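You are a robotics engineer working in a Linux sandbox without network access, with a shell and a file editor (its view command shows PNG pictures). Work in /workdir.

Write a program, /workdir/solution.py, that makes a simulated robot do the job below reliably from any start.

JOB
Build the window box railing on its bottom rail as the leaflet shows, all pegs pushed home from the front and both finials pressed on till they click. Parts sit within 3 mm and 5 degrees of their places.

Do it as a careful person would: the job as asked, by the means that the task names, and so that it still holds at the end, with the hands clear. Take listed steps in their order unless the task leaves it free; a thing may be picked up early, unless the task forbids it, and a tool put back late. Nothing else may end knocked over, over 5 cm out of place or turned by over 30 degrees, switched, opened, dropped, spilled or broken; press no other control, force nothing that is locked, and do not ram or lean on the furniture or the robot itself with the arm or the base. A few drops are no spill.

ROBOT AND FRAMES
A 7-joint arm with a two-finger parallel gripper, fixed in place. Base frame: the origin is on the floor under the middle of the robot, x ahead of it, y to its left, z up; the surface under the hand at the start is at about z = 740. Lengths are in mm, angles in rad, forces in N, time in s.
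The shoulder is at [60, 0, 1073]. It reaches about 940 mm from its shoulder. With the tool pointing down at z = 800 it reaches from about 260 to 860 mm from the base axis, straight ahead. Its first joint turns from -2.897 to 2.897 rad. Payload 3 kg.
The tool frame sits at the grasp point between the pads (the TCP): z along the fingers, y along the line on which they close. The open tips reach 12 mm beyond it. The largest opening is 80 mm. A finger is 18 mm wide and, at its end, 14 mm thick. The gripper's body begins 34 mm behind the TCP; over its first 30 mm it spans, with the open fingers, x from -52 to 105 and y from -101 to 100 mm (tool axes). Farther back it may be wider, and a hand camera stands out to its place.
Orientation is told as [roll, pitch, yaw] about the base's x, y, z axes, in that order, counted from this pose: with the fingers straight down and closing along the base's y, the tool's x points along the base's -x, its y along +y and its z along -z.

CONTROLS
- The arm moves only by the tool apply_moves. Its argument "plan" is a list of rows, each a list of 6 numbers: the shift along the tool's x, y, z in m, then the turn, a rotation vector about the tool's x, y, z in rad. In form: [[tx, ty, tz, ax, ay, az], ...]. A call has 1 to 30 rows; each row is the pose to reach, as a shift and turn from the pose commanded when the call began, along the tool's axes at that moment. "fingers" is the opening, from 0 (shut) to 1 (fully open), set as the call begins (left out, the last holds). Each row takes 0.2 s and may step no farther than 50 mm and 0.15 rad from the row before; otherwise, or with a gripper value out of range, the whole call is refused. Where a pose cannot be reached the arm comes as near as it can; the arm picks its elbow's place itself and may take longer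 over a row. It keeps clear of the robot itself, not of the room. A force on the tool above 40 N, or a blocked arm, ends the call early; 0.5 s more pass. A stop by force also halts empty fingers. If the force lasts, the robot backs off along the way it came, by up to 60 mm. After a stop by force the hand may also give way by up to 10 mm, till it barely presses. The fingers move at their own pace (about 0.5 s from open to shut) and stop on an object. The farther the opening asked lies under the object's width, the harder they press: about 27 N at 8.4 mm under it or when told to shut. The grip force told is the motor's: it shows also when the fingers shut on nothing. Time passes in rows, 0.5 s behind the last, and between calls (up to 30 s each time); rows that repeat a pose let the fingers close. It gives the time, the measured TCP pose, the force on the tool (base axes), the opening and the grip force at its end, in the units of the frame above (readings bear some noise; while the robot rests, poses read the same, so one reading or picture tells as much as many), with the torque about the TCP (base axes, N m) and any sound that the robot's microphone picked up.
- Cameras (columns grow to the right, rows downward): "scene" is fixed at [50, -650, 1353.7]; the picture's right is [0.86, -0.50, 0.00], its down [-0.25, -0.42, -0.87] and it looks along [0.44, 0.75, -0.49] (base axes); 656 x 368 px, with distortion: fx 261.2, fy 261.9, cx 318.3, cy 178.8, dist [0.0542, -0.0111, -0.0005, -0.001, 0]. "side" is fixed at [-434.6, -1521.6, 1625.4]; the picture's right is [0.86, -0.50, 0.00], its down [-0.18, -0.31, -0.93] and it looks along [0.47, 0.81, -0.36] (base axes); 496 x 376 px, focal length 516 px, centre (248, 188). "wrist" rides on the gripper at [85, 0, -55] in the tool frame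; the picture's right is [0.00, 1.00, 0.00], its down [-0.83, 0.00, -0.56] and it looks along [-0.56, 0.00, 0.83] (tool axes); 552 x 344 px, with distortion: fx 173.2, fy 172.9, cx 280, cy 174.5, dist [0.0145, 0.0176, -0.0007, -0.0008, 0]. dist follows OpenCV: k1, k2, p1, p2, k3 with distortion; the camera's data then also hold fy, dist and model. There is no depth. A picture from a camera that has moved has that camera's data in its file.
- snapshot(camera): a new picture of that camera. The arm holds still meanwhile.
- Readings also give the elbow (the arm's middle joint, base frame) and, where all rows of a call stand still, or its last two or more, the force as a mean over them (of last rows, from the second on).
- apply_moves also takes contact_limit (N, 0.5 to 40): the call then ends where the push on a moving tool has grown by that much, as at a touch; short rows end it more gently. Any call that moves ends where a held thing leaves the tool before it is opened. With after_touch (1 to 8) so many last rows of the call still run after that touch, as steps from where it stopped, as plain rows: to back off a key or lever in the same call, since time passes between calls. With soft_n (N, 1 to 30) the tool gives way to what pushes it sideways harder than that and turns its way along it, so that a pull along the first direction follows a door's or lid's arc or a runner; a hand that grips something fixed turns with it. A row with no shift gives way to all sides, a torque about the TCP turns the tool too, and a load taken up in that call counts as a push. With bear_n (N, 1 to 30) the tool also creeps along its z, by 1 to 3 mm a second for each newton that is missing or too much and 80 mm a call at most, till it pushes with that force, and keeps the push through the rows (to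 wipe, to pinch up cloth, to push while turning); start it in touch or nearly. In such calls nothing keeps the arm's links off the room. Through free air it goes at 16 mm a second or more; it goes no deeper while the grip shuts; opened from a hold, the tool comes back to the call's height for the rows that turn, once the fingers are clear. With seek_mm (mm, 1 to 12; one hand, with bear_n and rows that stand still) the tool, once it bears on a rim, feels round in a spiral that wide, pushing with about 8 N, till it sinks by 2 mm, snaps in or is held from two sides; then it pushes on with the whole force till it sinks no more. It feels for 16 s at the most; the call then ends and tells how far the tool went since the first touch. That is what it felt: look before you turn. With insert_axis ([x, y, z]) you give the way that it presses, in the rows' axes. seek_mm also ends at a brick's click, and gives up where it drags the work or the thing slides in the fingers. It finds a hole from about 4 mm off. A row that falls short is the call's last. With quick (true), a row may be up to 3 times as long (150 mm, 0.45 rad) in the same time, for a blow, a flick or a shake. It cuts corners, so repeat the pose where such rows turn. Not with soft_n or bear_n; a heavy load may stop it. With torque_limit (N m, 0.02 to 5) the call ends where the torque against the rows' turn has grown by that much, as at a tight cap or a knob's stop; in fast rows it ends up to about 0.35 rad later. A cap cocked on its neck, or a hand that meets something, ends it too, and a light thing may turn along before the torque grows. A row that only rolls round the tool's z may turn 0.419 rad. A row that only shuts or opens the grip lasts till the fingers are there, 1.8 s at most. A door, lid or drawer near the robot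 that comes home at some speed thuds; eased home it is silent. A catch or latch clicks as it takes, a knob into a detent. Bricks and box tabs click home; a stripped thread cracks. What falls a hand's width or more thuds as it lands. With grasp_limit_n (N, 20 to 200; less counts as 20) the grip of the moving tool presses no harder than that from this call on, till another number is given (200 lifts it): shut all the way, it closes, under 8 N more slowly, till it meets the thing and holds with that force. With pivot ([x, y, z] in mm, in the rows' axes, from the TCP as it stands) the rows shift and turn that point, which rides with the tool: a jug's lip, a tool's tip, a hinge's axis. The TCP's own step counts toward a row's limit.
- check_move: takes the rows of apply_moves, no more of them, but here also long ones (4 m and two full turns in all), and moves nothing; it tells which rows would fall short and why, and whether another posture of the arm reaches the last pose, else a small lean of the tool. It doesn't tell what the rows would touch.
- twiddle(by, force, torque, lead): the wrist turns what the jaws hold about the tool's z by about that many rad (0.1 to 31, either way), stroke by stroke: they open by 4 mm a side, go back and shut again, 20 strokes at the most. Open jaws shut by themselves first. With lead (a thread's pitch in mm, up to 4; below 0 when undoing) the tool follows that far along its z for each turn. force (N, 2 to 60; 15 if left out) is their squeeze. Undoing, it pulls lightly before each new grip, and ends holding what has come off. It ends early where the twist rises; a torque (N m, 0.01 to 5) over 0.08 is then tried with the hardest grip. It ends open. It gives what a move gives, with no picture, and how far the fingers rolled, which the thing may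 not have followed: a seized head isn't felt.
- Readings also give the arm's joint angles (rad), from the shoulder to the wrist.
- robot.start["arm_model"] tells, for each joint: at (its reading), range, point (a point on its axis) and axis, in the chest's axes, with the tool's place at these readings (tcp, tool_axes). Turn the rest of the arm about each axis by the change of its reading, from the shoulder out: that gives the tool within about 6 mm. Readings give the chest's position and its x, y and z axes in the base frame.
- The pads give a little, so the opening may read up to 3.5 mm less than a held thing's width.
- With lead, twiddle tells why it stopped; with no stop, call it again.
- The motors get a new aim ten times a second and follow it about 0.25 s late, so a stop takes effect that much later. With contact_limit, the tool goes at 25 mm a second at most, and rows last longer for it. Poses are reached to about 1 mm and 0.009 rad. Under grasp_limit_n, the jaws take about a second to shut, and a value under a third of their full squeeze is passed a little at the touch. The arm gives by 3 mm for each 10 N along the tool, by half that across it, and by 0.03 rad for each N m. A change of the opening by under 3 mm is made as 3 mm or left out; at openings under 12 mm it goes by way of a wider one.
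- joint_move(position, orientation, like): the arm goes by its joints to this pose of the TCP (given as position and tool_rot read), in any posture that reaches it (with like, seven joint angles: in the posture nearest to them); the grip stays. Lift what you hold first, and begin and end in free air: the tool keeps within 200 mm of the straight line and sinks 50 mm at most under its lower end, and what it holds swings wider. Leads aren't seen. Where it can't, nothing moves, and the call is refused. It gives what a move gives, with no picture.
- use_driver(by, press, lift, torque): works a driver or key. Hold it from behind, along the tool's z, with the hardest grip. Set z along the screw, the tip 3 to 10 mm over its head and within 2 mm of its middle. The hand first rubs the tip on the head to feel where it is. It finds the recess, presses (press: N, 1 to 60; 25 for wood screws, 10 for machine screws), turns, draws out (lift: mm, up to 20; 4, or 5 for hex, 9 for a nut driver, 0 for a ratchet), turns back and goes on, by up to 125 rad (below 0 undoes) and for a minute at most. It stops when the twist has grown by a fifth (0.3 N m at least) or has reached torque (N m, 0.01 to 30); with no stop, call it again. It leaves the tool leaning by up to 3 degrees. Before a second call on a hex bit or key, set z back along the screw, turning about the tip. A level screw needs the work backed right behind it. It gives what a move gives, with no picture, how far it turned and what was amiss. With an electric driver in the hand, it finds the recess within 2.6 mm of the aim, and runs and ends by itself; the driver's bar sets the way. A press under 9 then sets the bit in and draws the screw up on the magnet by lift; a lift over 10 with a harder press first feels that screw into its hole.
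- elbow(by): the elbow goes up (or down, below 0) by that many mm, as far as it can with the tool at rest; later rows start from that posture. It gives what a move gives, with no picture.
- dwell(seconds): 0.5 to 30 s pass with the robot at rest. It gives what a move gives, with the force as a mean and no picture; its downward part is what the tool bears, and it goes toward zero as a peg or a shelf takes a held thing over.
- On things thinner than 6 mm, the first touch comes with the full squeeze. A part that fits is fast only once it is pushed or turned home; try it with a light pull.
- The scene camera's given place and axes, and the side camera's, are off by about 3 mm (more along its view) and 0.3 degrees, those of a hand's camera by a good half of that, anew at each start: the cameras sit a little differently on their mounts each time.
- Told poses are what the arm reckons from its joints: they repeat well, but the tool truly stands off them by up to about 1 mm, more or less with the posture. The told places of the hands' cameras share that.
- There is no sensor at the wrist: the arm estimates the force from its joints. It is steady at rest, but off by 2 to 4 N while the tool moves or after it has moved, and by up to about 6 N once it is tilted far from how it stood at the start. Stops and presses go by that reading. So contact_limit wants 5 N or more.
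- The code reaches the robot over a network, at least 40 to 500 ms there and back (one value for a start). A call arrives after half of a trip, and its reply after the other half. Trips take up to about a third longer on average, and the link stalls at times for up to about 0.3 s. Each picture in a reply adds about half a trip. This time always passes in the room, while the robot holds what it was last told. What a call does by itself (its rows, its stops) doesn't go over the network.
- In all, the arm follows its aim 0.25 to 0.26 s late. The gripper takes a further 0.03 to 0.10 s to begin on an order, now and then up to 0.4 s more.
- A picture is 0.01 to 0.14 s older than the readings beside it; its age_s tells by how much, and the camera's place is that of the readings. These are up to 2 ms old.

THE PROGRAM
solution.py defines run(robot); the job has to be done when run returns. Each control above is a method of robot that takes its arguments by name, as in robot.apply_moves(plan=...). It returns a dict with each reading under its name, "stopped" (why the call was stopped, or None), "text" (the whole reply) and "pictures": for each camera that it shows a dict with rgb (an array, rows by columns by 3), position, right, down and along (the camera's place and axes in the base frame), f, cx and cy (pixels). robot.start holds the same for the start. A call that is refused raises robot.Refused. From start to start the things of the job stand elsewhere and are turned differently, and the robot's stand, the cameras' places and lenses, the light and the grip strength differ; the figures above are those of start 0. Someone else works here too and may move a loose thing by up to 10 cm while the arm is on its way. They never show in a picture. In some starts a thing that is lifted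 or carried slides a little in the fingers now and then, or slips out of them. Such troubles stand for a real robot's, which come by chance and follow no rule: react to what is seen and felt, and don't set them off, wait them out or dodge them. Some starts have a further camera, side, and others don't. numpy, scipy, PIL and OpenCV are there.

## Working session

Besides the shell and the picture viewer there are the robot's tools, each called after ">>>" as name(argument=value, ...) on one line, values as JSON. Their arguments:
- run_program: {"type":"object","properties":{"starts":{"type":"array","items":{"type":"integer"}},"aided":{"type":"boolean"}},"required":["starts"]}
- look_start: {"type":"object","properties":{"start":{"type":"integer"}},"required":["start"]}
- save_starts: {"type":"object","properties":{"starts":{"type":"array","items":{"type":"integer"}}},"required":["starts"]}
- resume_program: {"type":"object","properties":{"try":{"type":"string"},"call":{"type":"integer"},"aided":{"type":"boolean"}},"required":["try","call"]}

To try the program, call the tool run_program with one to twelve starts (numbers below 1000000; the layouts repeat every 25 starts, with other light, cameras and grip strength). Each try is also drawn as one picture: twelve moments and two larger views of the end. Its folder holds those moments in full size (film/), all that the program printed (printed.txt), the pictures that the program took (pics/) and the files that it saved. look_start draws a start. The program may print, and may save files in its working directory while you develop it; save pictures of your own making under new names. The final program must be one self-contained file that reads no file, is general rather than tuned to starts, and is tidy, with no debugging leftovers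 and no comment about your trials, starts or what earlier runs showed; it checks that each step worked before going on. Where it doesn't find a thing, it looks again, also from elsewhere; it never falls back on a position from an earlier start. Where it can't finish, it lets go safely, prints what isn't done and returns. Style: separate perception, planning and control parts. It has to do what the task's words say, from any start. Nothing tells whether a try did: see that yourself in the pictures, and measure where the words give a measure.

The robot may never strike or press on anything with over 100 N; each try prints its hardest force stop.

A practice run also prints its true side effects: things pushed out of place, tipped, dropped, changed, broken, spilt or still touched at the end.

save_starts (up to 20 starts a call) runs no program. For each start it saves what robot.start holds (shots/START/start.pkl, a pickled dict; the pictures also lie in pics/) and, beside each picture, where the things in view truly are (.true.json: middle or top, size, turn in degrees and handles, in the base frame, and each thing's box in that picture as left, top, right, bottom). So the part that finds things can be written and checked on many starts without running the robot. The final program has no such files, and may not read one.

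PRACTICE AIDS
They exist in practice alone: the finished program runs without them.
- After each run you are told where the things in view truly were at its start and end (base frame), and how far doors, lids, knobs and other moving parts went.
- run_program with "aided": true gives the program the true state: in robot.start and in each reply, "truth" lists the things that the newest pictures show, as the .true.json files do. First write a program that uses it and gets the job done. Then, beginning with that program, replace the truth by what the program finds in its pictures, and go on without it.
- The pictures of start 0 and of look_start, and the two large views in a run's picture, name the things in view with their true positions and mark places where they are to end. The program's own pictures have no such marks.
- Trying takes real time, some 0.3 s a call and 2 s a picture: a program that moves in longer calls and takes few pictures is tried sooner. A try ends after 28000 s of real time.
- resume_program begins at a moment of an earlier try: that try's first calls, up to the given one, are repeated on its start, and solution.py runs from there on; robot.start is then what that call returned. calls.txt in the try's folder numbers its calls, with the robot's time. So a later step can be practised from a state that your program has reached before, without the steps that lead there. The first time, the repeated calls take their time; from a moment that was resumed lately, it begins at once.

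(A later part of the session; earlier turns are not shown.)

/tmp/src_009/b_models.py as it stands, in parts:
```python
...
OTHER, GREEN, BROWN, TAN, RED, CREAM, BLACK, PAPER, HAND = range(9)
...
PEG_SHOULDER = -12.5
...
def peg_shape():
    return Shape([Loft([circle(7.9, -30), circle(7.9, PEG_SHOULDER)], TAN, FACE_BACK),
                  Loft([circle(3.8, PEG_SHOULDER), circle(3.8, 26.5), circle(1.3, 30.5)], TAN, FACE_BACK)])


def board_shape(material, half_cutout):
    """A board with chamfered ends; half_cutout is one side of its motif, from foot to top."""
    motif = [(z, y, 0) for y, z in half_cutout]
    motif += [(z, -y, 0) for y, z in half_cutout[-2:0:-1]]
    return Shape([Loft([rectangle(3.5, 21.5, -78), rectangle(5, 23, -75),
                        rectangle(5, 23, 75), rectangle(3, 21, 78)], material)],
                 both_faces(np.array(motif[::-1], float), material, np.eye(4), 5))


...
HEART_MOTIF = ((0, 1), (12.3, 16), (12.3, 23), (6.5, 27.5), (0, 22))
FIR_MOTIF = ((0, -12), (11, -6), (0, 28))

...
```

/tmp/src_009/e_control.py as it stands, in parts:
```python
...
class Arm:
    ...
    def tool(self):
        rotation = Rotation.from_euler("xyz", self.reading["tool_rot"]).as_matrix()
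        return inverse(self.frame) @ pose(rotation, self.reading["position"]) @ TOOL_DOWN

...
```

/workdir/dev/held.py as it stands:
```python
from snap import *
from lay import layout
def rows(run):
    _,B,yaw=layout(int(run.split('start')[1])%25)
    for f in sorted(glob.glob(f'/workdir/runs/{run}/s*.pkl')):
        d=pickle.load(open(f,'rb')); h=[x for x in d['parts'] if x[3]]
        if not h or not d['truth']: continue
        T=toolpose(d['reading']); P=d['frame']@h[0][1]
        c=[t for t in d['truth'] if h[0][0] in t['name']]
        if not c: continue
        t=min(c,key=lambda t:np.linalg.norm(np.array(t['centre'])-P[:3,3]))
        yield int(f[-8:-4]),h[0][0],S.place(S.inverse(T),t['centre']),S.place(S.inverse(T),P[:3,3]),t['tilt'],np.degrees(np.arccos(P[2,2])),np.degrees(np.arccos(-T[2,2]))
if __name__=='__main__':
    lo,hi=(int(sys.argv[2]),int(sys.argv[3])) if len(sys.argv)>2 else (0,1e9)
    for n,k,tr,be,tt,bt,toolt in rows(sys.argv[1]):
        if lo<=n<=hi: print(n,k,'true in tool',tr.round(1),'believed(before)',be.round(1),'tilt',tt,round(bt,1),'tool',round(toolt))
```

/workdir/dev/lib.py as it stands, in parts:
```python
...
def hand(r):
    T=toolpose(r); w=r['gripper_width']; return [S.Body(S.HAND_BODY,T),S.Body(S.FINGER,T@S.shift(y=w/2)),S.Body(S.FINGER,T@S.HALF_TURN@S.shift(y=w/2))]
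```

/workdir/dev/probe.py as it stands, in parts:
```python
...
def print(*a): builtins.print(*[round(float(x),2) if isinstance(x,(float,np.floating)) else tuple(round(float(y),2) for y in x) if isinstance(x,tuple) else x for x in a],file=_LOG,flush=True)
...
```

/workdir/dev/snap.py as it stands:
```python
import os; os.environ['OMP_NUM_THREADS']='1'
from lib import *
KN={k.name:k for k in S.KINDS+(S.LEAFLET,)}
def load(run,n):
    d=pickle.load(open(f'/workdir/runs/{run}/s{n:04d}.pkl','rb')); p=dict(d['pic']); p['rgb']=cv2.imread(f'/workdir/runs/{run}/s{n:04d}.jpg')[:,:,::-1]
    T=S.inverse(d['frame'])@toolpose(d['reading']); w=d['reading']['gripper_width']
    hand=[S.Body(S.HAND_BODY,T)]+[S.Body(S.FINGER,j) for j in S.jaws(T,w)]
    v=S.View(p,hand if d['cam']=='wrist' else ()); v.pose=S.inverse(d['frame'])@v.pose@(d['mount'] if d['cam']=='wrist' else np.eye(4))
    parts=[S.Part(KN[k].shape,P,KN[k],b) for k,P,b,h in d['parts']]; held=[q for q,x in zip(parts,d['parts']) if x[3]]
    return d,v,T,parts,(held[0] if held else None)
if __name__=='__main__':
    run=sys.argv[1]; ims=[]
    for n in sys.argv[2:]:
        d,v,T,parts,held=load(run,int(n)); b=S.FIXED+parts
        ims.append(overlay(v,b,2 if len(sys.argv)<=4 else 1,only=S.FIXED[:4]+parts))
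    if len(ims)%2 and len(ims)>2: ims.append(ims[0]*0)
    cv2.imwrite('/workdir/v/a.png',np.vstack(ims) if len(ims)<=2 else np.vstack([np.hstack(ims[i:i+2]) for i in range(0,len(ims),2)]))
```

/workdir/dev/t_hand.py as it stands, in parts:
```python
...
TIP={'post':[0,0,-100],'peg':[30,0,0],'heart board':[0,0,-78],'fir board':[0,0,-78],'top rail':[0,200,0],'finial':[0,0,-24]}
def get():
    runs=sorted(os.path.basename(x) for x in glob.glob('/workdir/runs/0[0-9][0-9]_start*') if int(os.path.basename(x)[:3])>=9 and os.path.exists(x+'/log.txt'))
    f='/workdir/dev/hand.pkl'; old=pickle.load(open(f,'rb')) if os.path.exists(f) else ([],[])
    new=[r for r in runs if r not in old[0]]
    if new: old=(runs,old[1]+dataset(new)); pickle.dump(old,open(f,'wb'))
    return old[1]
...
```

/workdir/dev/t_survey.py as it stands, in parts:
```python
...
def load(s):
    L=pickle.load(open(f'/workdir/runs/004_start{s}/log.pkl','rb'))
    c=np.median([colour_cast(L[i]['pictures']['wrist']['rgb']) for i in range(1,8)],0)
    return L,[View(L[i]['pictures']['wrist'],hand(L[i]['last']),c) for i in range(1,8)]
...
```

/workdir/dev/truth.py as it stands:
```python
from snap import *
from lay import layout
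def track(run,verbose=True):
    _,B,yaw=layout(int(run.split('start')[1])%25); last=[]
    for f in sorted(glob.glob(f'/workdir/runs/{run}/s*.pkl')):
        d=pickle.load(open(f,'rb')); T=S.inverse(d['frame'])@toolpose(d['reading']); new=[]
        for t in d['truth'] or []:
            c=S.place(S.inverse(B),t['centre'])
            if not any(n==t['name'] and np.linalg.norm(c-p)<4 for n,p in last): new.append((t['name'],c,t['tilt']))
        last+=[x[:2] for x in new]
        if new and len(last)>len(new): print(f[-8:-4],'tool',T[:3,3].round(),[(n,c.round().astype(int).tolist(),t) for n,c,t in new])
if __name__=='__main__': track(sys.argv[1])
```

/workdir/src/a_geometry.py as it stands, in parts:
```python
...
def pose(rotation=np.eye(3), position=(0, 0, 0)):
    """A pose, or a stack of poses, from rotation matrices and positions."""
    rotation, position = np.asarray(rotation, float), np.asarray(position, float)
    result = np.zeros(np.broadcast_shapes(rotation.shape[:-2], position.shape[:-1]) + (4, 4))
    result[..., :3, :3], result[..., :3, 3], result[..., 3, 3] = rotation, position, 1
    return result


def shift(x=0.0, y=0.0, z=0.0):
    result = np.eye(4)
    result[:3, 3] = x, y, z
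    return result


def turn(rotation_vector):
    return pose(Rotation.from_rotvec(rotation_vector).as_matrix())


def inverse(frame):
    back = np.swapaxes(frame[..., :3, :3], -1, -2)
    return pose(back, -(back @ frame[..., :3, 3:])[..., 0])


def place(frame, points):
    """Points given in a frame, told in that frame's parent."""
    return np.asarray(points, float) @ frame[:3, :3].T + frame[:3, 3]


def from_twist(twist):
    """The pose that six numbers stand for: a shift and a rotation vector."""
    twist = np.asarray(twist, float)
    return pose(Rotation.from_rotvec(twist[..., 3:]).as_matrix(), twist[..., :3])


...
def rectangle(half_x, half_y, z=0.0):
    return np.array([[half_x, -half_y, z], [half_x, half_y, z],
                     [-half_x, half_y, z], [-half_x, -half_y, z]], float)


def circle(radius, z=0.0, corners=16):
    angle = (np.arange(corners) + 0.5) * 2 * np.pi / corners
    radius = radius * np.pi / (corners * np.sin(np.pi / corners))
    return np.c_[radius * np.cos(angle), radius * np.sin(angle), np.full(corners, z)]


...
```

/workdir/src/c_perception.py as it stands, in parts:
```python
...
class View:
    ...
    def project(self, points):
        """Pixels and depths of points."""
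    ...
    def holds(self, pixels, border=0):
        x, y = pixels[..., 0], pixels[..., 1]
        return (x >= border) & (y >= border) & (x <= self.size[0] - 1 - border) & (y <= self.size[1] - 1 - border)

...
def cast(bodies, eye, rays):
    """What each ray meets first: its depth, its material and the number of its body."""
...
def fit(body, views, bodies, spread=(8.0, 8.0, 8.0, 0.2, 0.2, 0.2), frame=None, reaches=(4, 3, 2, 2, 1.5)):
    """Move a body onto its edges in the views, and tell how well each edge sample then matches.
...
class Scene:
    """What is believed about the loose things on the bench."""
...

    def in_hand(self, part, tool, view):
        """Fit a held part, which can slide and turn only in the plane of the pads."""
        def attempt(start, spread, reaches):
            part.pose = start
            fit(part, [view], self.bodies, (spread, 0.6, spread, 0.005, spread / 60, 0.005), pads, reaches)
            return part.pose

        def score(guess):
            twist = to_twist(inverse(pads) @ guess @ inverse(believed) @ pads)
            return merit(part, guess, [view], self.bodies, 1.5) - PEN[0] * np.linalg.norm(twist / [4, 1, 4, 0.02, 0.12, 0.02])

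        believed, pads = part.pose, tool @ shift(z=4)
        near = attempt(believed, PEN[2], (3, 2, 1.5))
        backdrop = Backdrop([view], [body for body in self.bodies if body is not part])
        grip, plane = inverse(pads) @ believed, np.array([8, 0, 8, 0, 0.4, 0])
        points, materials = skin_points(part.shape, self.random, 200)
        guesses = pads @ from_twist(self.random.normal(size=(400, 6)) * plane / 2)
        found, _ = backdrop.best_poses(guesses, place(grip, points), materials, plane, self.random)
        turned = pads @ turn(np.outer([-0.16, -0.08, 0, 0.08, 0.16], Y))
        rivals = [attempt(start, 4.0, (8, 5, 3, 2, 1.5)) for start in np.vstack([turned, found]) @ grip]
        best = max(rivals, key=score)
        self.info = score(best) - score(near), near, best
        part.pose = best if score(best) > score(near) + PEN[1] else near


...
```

View /workdir/v/a.png

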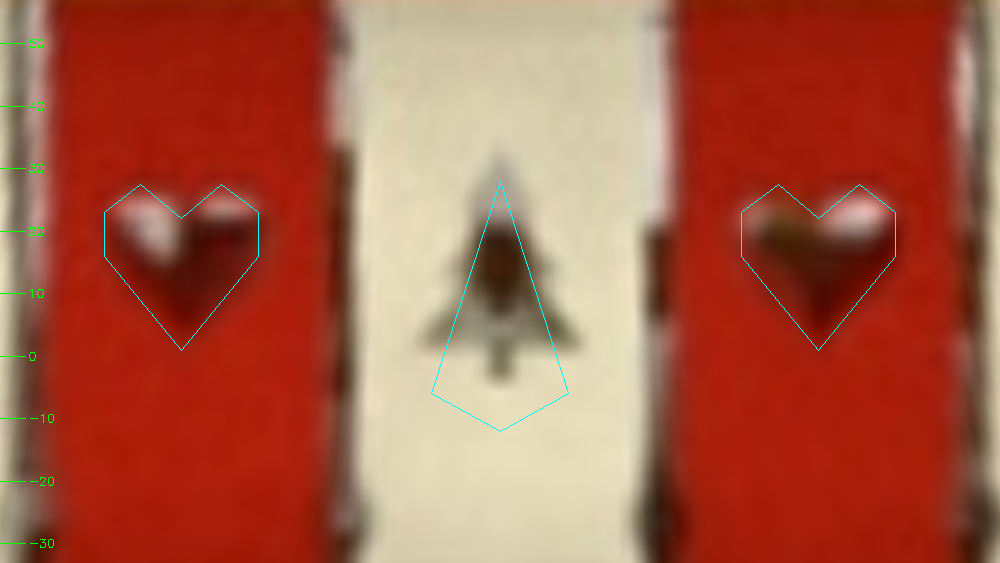

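```bash
cd /workdir; python - <<'E'
p='src/b_models.py'; s=open(p).read()
s=s.replace("FIR_MOTIF = ((0, -12), (11, -6), (0, 28))","FIR_MOTIF = ((0, -4), (2.3, -4), (2.3, 1.5), (13, 1.5), (6, 13), (8.5, 13), (0, 34))")
s=s.replace("circle(7.9, -30), circle(7.9, PEG_SHOULDER)","circle(8, -30), circle(8, PEG_SHOULDER)").replace("circle(3.8, PEG_SHOULDER), circle(3.8, 26.5), circle(1.3, 30.5)","circle(4, PEG_SHOULDER), circle(4, 26.5), circle(1.4, 30.5)")
s=s.replace("rectangle(5, 23, 75), rectangle(3, 21, 78)","rectangle(5, 23, 75), rectangle(2.5, 20.5, 78)")
open(p,'w').write(s)
p='src/c_perception.py'; s=open(p).read()
i=s.index("    def in_hand(self")
s=s[:i]+'''    def in_hand(self, part, tool, view, width):
        """Fit a held part, which can sink and turn only in the plane of the pads."""
        believed, down = part.pose, -tool[2, :3]
        pads = tool @ shift(z=4) @ turn(np.arctan2(down[0], down[2]) * Y)
        spread = np.array([PEN[0] if width < 25 else 3.0, 0.6, 4.0, 0.005, 0.1, 0.005])
        fit(part, [view], self.bodies, (0.2, 0.6, 0.2, 0.005, 0.003, 0.005), pads, (3, 2, 1.5))
        near = part.pose
        twists = np.mgrid[0:1, 0:1, -6:15:0.5, 0:1, -0.5:0.5:0.004, 0:1].reshape(6, -1).T
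        guesses = pads @ from_twist(twists) @ inverse(pads) @ near
        sizes = np.linalg.norm(twists / spread, axis=1)
        scores = midline_gains(part, guesses, tool, view, self.bodies) - PEN[1] * sizes
        part.pose = guesses[scores.argmax()]
        mid = part.pose
        fit(part, [view], self.bodies, spread * PEN[2], pads, (4, 3, 2, 1.5))
        self.info = scores.max() - scores[sizes.argmin()], near, mid, part.pose


def midline_gains(part, guesses, tool, view, bodies):
    """For guesses at a held part's pose, how well its ends agree with the colours midway between the fingers."""
    def bearings(points):
        local = (points - view.eye) @ tool[:3, :3]
        return np.arctan2(-local[..., 0], local[..., 2])

    fan = np.arange(-0.3, 1.5, 0.003)
    rays = np.c_[-np.sin(fan), 0 * fan, np.cos(fan)] @ tool[:3, :3].T
    reach, material, _ = cast([part], view.eye, rays)
    met = np.isfinite(reach)
    reach, material = np.interp(fan, fan[met], reach[met]), part.shape.solids[0].material
    behind, backdrop, _ = cast([body for body in bodies if body is not part] + view.hand[:1], view.eye, rays)
    points = view.eye + rays * reach[:, None]
    points -= np.outer((points - part.pose[:3, 3]) @ tool[:3, 1], tool[:3, 1])
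    pixels = view.project(points + np.outer([-1, 0, 1], tool[:3, 1])[:, None])[0]
    shown = view.holds(pixels) & (reach < behind) & (backdrop != HAND)
    numbers = (np.rint(pixels) @ [1, view.size[0]]).astype(int) * shown
    likelihood = view.likelihood[:, numbers]
    own = sorted({solid.material for solid in part.shape.solids})
    gains = likelihood[own].max(0) - np.delete(likelihood, own, 0).max(0)
    gains = np.clip(gains, -1.5, 1.5) * shown * ~np.isin(backdrop, own)
    ends = bearings(part.shape.vertices @ guesses[:, :3, :3].transpose(0, 2, 1) + guesses[:, None, :3, 3])
    total = np.cumsum(gains.mean(0))
    return np.interp(ends.max(1), fan, total) - np.interp(ends.min(1), fan, total)


PEN = [0.7, 3, 0.3]
'''+"\n\n"
open(p,'w').write(s)
E
cat > dev/t_hand2.py <<'E'
from t_hand import *
rng=np.random.default_rng(0); R=[]; only=sys.argv[1] if len(sys.argv)>1 else ''
if len(sys.argv)>2: S.PEN[:]=eval(sys.argv[2])
for run,n,name,grip,k in get():
    if only not in name: continue
    d,v,T,parts,held=load(run,n); sc=S.Scene(np.random.default_rng(1)); sc.parts=parts
    for amp in (0,1):
        g=T[2,:3]*[1,0,1]; c=rng.integers(3); tw=np.r_[g*rng.uniform(2,8)*(c!=0),0,rng.choice([-1,1])*rng.uniform(.04,.2)*(c!=1),0]*amp
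        if name=='top rail': tw[4]*=.3
        P0=held.pose=T@S.shift(z=4)@S.from_twist(tw)@S.shift(z=-4)@grip
        sc.in_hand(held,T,v,d['reading']['gripper_width']); gain,*poses=sc.info
        def err(P):
            e=S.inverse(grip)[:3,:3]@(S.place(S.inverse(T)@P,TIP[name])-S.place(grip,TIP[name]))
            return (np.linalg.norm(e[1:]),abs(e[0])) if name=='peg' else (np.linalg.norm(e[:2]),abs(e[2]))
        R.append((run,n,name,k,amp,gain,*[x for P in [P0]+poses for x in err(P)]))
pickle.dump(R,open('/tmp/h2.pkl','wb'))
for name in ('post','peg','board','rail','finial'):
    for amp in (0,1):
        r=np.array([x[5:] for x in R if name in x[2] and x[4]==amp]); q=lambda c:np.percentile(r[:,c],[50,80,95,100]).round(1)
        if len(r): print(name,amp,len(r),'gain',q(0).round(),'mid',q(5),q(6),'fit',q(7),q(8))
E
cd dev; time python t_hand2.py
```

```text
post 0 17 gain [ 2.  8. 15. 32.] mid [ 1.2  1.8 14.9 57.8] [0.7 1.8 4.2 9.4] fit [ 0.8  1.4 13.7 58.3] [ 0.5  0.8  4.  10.1]
post 1 17 gain [21. 37. 49. 55.] mid [12.7 22.  30.3 57.5] [ 1.7  5.9  9.7 10.4] fit [12.1 20.7 31.4 59.2] [ 0.8  5.3 10.6 11. ]
peg 0 35 gain [ 5. 20. 42. 46.] mid [ 1.8  3.6  6.4 12.7] [0.2 0.3 1.2 2.2] fit [ 1.1  2.4  5.  12.5] [0.1 0.3 1.1 2.2]
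peg 1 35 gain [22. 36. 47. 63.] mid [ 2.9  5.4 10.6 13.1] [0.2 0.9 1.  1.4] fit [ 2.   5.4  8.9 13. ] [0.2 0.7 1.2 1.2]
board 0 70 gain [  2.   5.  13. 189.] mid [ 1.5  2.7 19.5 66.5] [ 0.5  1.1  3.  13.9] fit [ 1.5  3.3 17.1 63.2] [ 0.3  0.8  2.2 13.9]
board 1 70 gain [ 17.  33.  55. 179.] mid [ 2.8 18.5 32.  67.8] [0.8 2.3 6.2 8.5] fit [ 2.4 15.5 30.2 68.6] [0.7 2.6 6.6 9.5]
rail 0 8 gain [ 0. 14. 18. 19.] mid [ 4.8  9.9 12.9 14.5] [27.6 65.2 67.9 67.9] fit [ 4.7  9.7 12.8 14.3] [27.8 64.1 67.3 67.7]
rail 1 8 gain [ 0. 13. 17. 19.] mid [ 1.4 12.1 16.4 17.3] [ 8.1 66.4 73.5 75.4] fit [ 1.7 11.8 16.6 17.6] [ 6.4 65.6 73.9 76.2]
finial 0 14 gain [ 8. 11. 17. 19.] mid [1.1 1.6 2.5 3.5] [2.2 3.2 4.4 4.5] fit [0.8 1.7 2.5 3.7] [1.  2.3 3.9 3.9]
finial 1 14 gain [12. 35. 50. 58.] mid [1.2 1.7 2.1 2.4] [2.1 3.1 4.5 4.8] fit [0.9 1.6 2.1 2.6] [1.4 2.5 4.  4.2]
real	0m19.568s
user	0m19.094s
sys	0m0.448s
```

```bash
cd /workdir; grep -B1 "^doubt" runs/009_start10/log.txt | grep snap | head -4; cd dev; python truth.py 009_start10 | awk '$1>1130 && $1<1300' | cut -c1-150; n=$(grep -B1 "^doubt" ../runs/009_start10/log.txt | grep snap | sed -n 3p | awk '{print $2}'); python snap.py 009_start10 $n
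```

```text
  # 1161 snap
  # 1209 snap
  # 1251 snap
  # 1292 snap
1133 tool [-148.  303.  185.] [('fir board', [-148, 310, 124], 9)]
1137 tool [  1.  -2. 219.] [('fir board', [1, 7, 159], 6)]
1139 tool [  0.  -9. 217.] [('fir board', [1, 1, 156], 6)]
1151 tool [-147.  300.  276.] [('fir board', [-146, 318, 228], 36)]
1155 tool [-150.  303.  187.] [('fir board', [-149, 305, 136], 18)]
1161 tool [-149.  281.  200.] [('fir board', [-145, 371, 84], 4), ('fir board', [-230, 243, 5], 90)]
```

View /workdir/v/a.png

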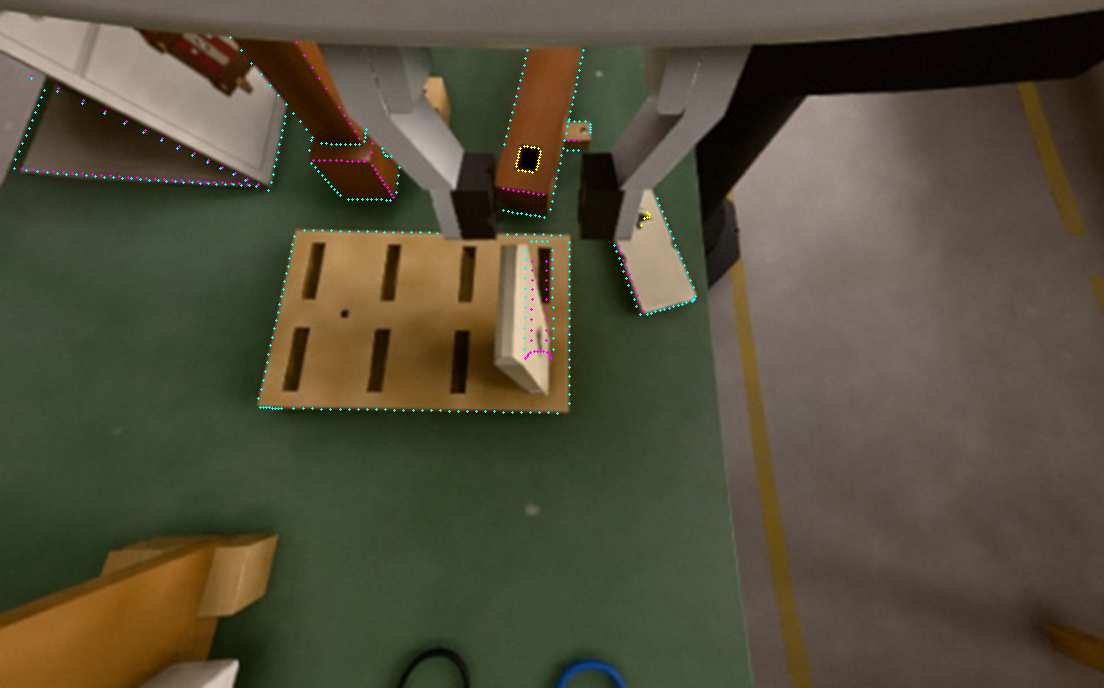

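```bash
cd /workdir; sed -n '1,/^def circle/p;/^class Boxes/,$p' src/a_geometry.py; cat dev/t_plan.py
```

```text
"""Build the window box railing on its bottom rail, in the order of the leaflet.

The file has five parts: geometry (poses and solids), models (the kit, the bench and the
hand), perception, planning and control. Lengths are in mm, angles in rad, and a pose is a
4 x 4 matrix.
"""
import itertools
from contextlib import contextmanager, suppress
from dataclasses import dataclass, field
from functools import lru_cache

import cv2
import numpy as np
from scipy import linalg, ndimage
from scipy.spatial.transform import Rotation

# ======================================================================================
# GEOMETRY
# ======================================================================================

X, Y, Z = np.eye(3)
DEG = np.pi / 180


def unit(v):
    v = np.asarray(v, float)
    return v / np.maximum(np.linalg.norm(v, axis=-1, keepdims=True), 1e-12)


def cross(a, b):
    return np.stack([a[..., 1] * b[..., 2] - a[..., 2] * b[..., 1],
                     a[..., 2] * b[..., 0] - a[..., 0] * b[..., 2],
                     a[..., 0] * b[..., 1] - a[..., 1] * b[..., 0]], -1)


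def pose(rotation=np.eye(3), position=(0, 0, 0)):
    """A pose, or a stack of poses, from rotation matrices and positions."""
    rotation, position = np.asarray(rotation, float), np.asarray(position, float)
    result = np.zeros(np.broadcast_shapes(rotation.shape[:-2], position.shape[:-1]) + (4, 4))
    result[..., :3, :3], result[..., :3, 3], result[..., 3, 3] = rotation, position, 1
    return result


def shift(x=0.0, y=0.0, z=0.0):
    result = np.eye(4)
    result[:3, 3] = x, y, z
    return result


def turn(rotation_vector):
    return pose(Rotation.from_rotvec(rotation_vector).as_matrix())


def inverse(frame):
    back = np.swapaxes(frame[..., :3, :3], -1, -2)
    return pose(back, -(back @ frame[..., :3, 3:])[..., 0])


def place(frame, points):
    """Points given in a frame, told in that frame's parent."""
    return np.asarray(points, float) @ frame[:3, :3].T + frame[:3, 3]


def from_twist(twist):
    """The pose that six numbers stand for: a shift and a rotation vector."""
    twist = np.asarray(twist, float)
    return pose(Rotation.from_rotvec(twist[..., 3:]).as_matrix(), twist[..., :3])


def to_twist(frame):
    return np.concatenate([frame[..., :3, 3],
                           Rotation.from_matrix(frame[..., :3, :3]).as_rotvec()], -1)


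def apart(a, b):
    """Distance and angle between two poses."""
    twist = to_twist(inverse(a) @ b)
    return np.linalg.norm(twist[..., :3], axis=-1), np.linalg.norm(twist[..., 3:], axis=-1)


def between(a, b, share):
    """The poses that lie the given shares of the straight way from a to b."""
    return a @ from_twist(np.multiply.outer(share, to_twist(inverse(a) @ b)))


def moved(frame, offset):
    """The pose shifted along its parent's axes."""
    return shift(*offset) @ frame


def rectangle(half_x, half_y, z=0.0):
    return np.array([[half_x, -half_y, z], [half_x, half_y, z],
                     [-half_x, half_y, z], [-half_x, -half_y, z]], float)


def circle(radius, z=0.0, corners=16):
class Boxes(Table):
    """Boxes with rounded edges: the pose and half size of each one's core, and a radius round it."""
    poses: np.ndarray
    halves: np.ndarray
    radii: np.ndarray

    @staticmethod
    def between(*corners):
        """Boxes from (low corner, high corner) or (low corner, high corner, radius of the edges)."""
        low, high = (np.array([box[k] for box in corners], float) for k in (0, 1))
        radii = np.array([box[2] if len(box) > 2 else 0.0 for box in corners], float)
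        return Boxes(pose(position=(low + high) / 2), (high - low) / 2 - radii[:, None], radii)

    @staticmethod
    def rods(starts, ends, radii):
        along = unit(ends - starts)
        side = unit(cross(along, np.roll(along, 1, -1) * [1, -1, 1] + [0.3, 0.1, 0.2]))
        halves = np.linalg.norm(ends - starts, axis=-1)[..., None] / 2 * Z
        return Boxes(pose(np.stack([side, cross(along, side), along], -1), (starts + ends) / 2), halves, np.array(radii))

    def at(self, frames):
        """The boxes carried to a pose, or to each of a stack of poses."""
        return Boxes(frames[..., None, :, :] @ self.poses, self.halves, self.radii)

    def extents(self):
        """Half sizes of the upright boxes that hold these."""
        return (abs(self.poses[..., :3, :3]) @ self.halves[..., None])[..., 0] + self.radii[..., None]

    def contain(self, points):
        return np.any([np.linalg.norm(np.maximum(abs(place(inverse(frame), points)) - half, 0), axis=-1) <= radius
                       for frame, half, radius in zip(self.poses, self.halves, self.radii)], 0)

    def clearance(self, others, most=15.0):
        """The least gap, up to most, to some other boxes: one figure for each pose of a stack."""
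        poses = self.poses.reshape(-1, *self.poses.shape[-3:])
        halves = np.broadcast_to(self.halves, poses.shape[:2] + (3,))
        centres, extents = poses[..., :3, 3], self.extents().reshape(halves.shape) + most
        result = np.full(len(poses), most)
        for frame, half, radius, extent in zip(others.poses, others.halves, others.radii, others.extents()):
            stack, box = np.nonzero((abs(centres - frame[:3, 3]) < extents + extent).all(-1))
            if len(stack):
                gaps = separation(inverse(frame) @ poses[stack, box], halves[stack, box], half)
                np.minimum.at(result, stack, gaps - self.radii[box] - radius)
        return result


def separation(poses, halves, half):
    """Gaps between boxes at these poses and one box at the origin, by separating axes."""
    own = poses[:, :3, :3].transpose(0, 2, 1)
    centres = poses[:, None, :3, 3]
    nearest = np.clip(centres, -half, half)
    nearest -= centres + np.clip(((nearest - centres) * own).sum(2), -halves, halves)[:, None] @ own
    crossed = cross(own[:, :, None], np.eye(3)).reshape(-1, 9, 3)
    axes = unit(np.concatenate([np.broadcast_to(np.eye(3), own.shape), own, crossed, nearest], 1) + 1e-7)
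    reach = abs(axes) @ half + (abs(axes @ poses[:, :3, :3]) * halves[:, None]).sum(2)
    return (abs((axes * centres).sum(2)) - reach).max(1)


import os; os.environ['OMP_NUM_THREADS']='1'
from lib import *
from S import *
import time
def tilt(T): return int(np.degrees(np.arccos(-T[2,2])))
def setup(s):
    G,ps=pickle.load(open(f'/workdir/dev/lay{s}.pkl','rb')); K={k.name:k for k in KINDS+(LEAFLET,)}; parts=[Part(K[n].shape,p,K[n]) for n,p in ps]
    d=pickle.load(open(f'/workdir/shots/{s}/start.pkl','rb')); return parts,Planner(Kinematics(d,G),parts,np.random.default_rng(0)),np.array(d['joint angles'])
ii=lambda v:','.join(str(int(round(x))) for x in v)
if __name__=='__main__':
 for s in map(int,sys.argv[1:]):
    parts,P,q=setup(s); o=f'== {s}'; t0=time.time()
    for name,kind,seats in STEPS:
      for seat in seats:
        for it in range(6):
            t=time.time(); x=P.next_transfer(kind,seat)
            if not x: o+=f'\n  FAIL {name} {[(ii(p.pose[:3,3]),len(P.picks(p)[0])) for p in parts if p.kind is kind and not p.built]}'; break
            g=Grasps(inverse(x.part.pose)@x.pick.tool,x.pick.width,0); back=shift(z=-STAND_OFF)
            if x.seat is None:
                o+=f'\n  rough {x.part.kind.name} w{g.width} tilt {tilt(x.pick.tool)}'; g.tool=settled_grasp(x.part.kind,g.tool,15.3 if x.part.kind is PEG else g.width-1); x.seat,x.put=P.set_down(x.part,inverse(g.tool),g.width,x.pick.joints)
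                if x.part.kind is POST: x.seat=P.stations(x.part,5,True)[0]
            a=P.arm.solve(np.array([x.pick.tool@back,moved(x.pick.tool,x.lift),moved(x.put.tool,x.seat.travel),x.put.tool@back]),np.array([x.pick.joints]*2+[x.put.joints]*2),8)[0]
            r0=P.route(q,a[0],g.width+8); r=P.route(a[1],a[2],g.width,x.part.kind.boxes.at(inverse(g.tool)),x.part); q=a[3]; bad=['to']*(r0 is None)+['carry']*(r is None)
            was=x.part.pose; x.part.pose=x.seat.backed(x.seat.short)
            if x.seat is seat and seat.fast:
                h=P.press(x.part,seat,seat.short,q)
                if not h: bad.append('press')
                else:
                    T=moved(h.tool,-(seat.short+seat.hover)*seat.way); qq=P.posture(T,h.joints)
                    if P.route(q,qq,0) is None: bad.append('topress')
                    q=P.posture(T@back,qq)
            if kind is POST or x.cost>4.5 or bad or x.seat is not seat or time.time()-t>8: o+=f"\n  {x.part.kind.name} {ii(was[:3,3])} > {ii(x.seat.pose[:3,3])} c{x.cost:.1f} tilt {tilt(x.pick.tool)},{tilt(x.put.tool)} {time.time()-t:.0f}s {'BAD '+str(bad) if bad else ''}"
            x.part.pose=x.seat.pose
            if x.seat is seat: x.part.built=True; break
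    print(o,'| total',round(time.time()-t0),flush=True)
```

```bash
cd /workdir && ls && wc src/*
```

```text
dev
pics
runs
shots
solution.py
src
start0
v
   317   1608  13620 src/a_geometry.py
   341   2232  17060 src/b_models.py
   576   3662  29675 src/c_perception.py
   440   3050  25622 src/d_planning.py
   396   1945  18665 src/e_control.py
  2070  12497 104642 total
```

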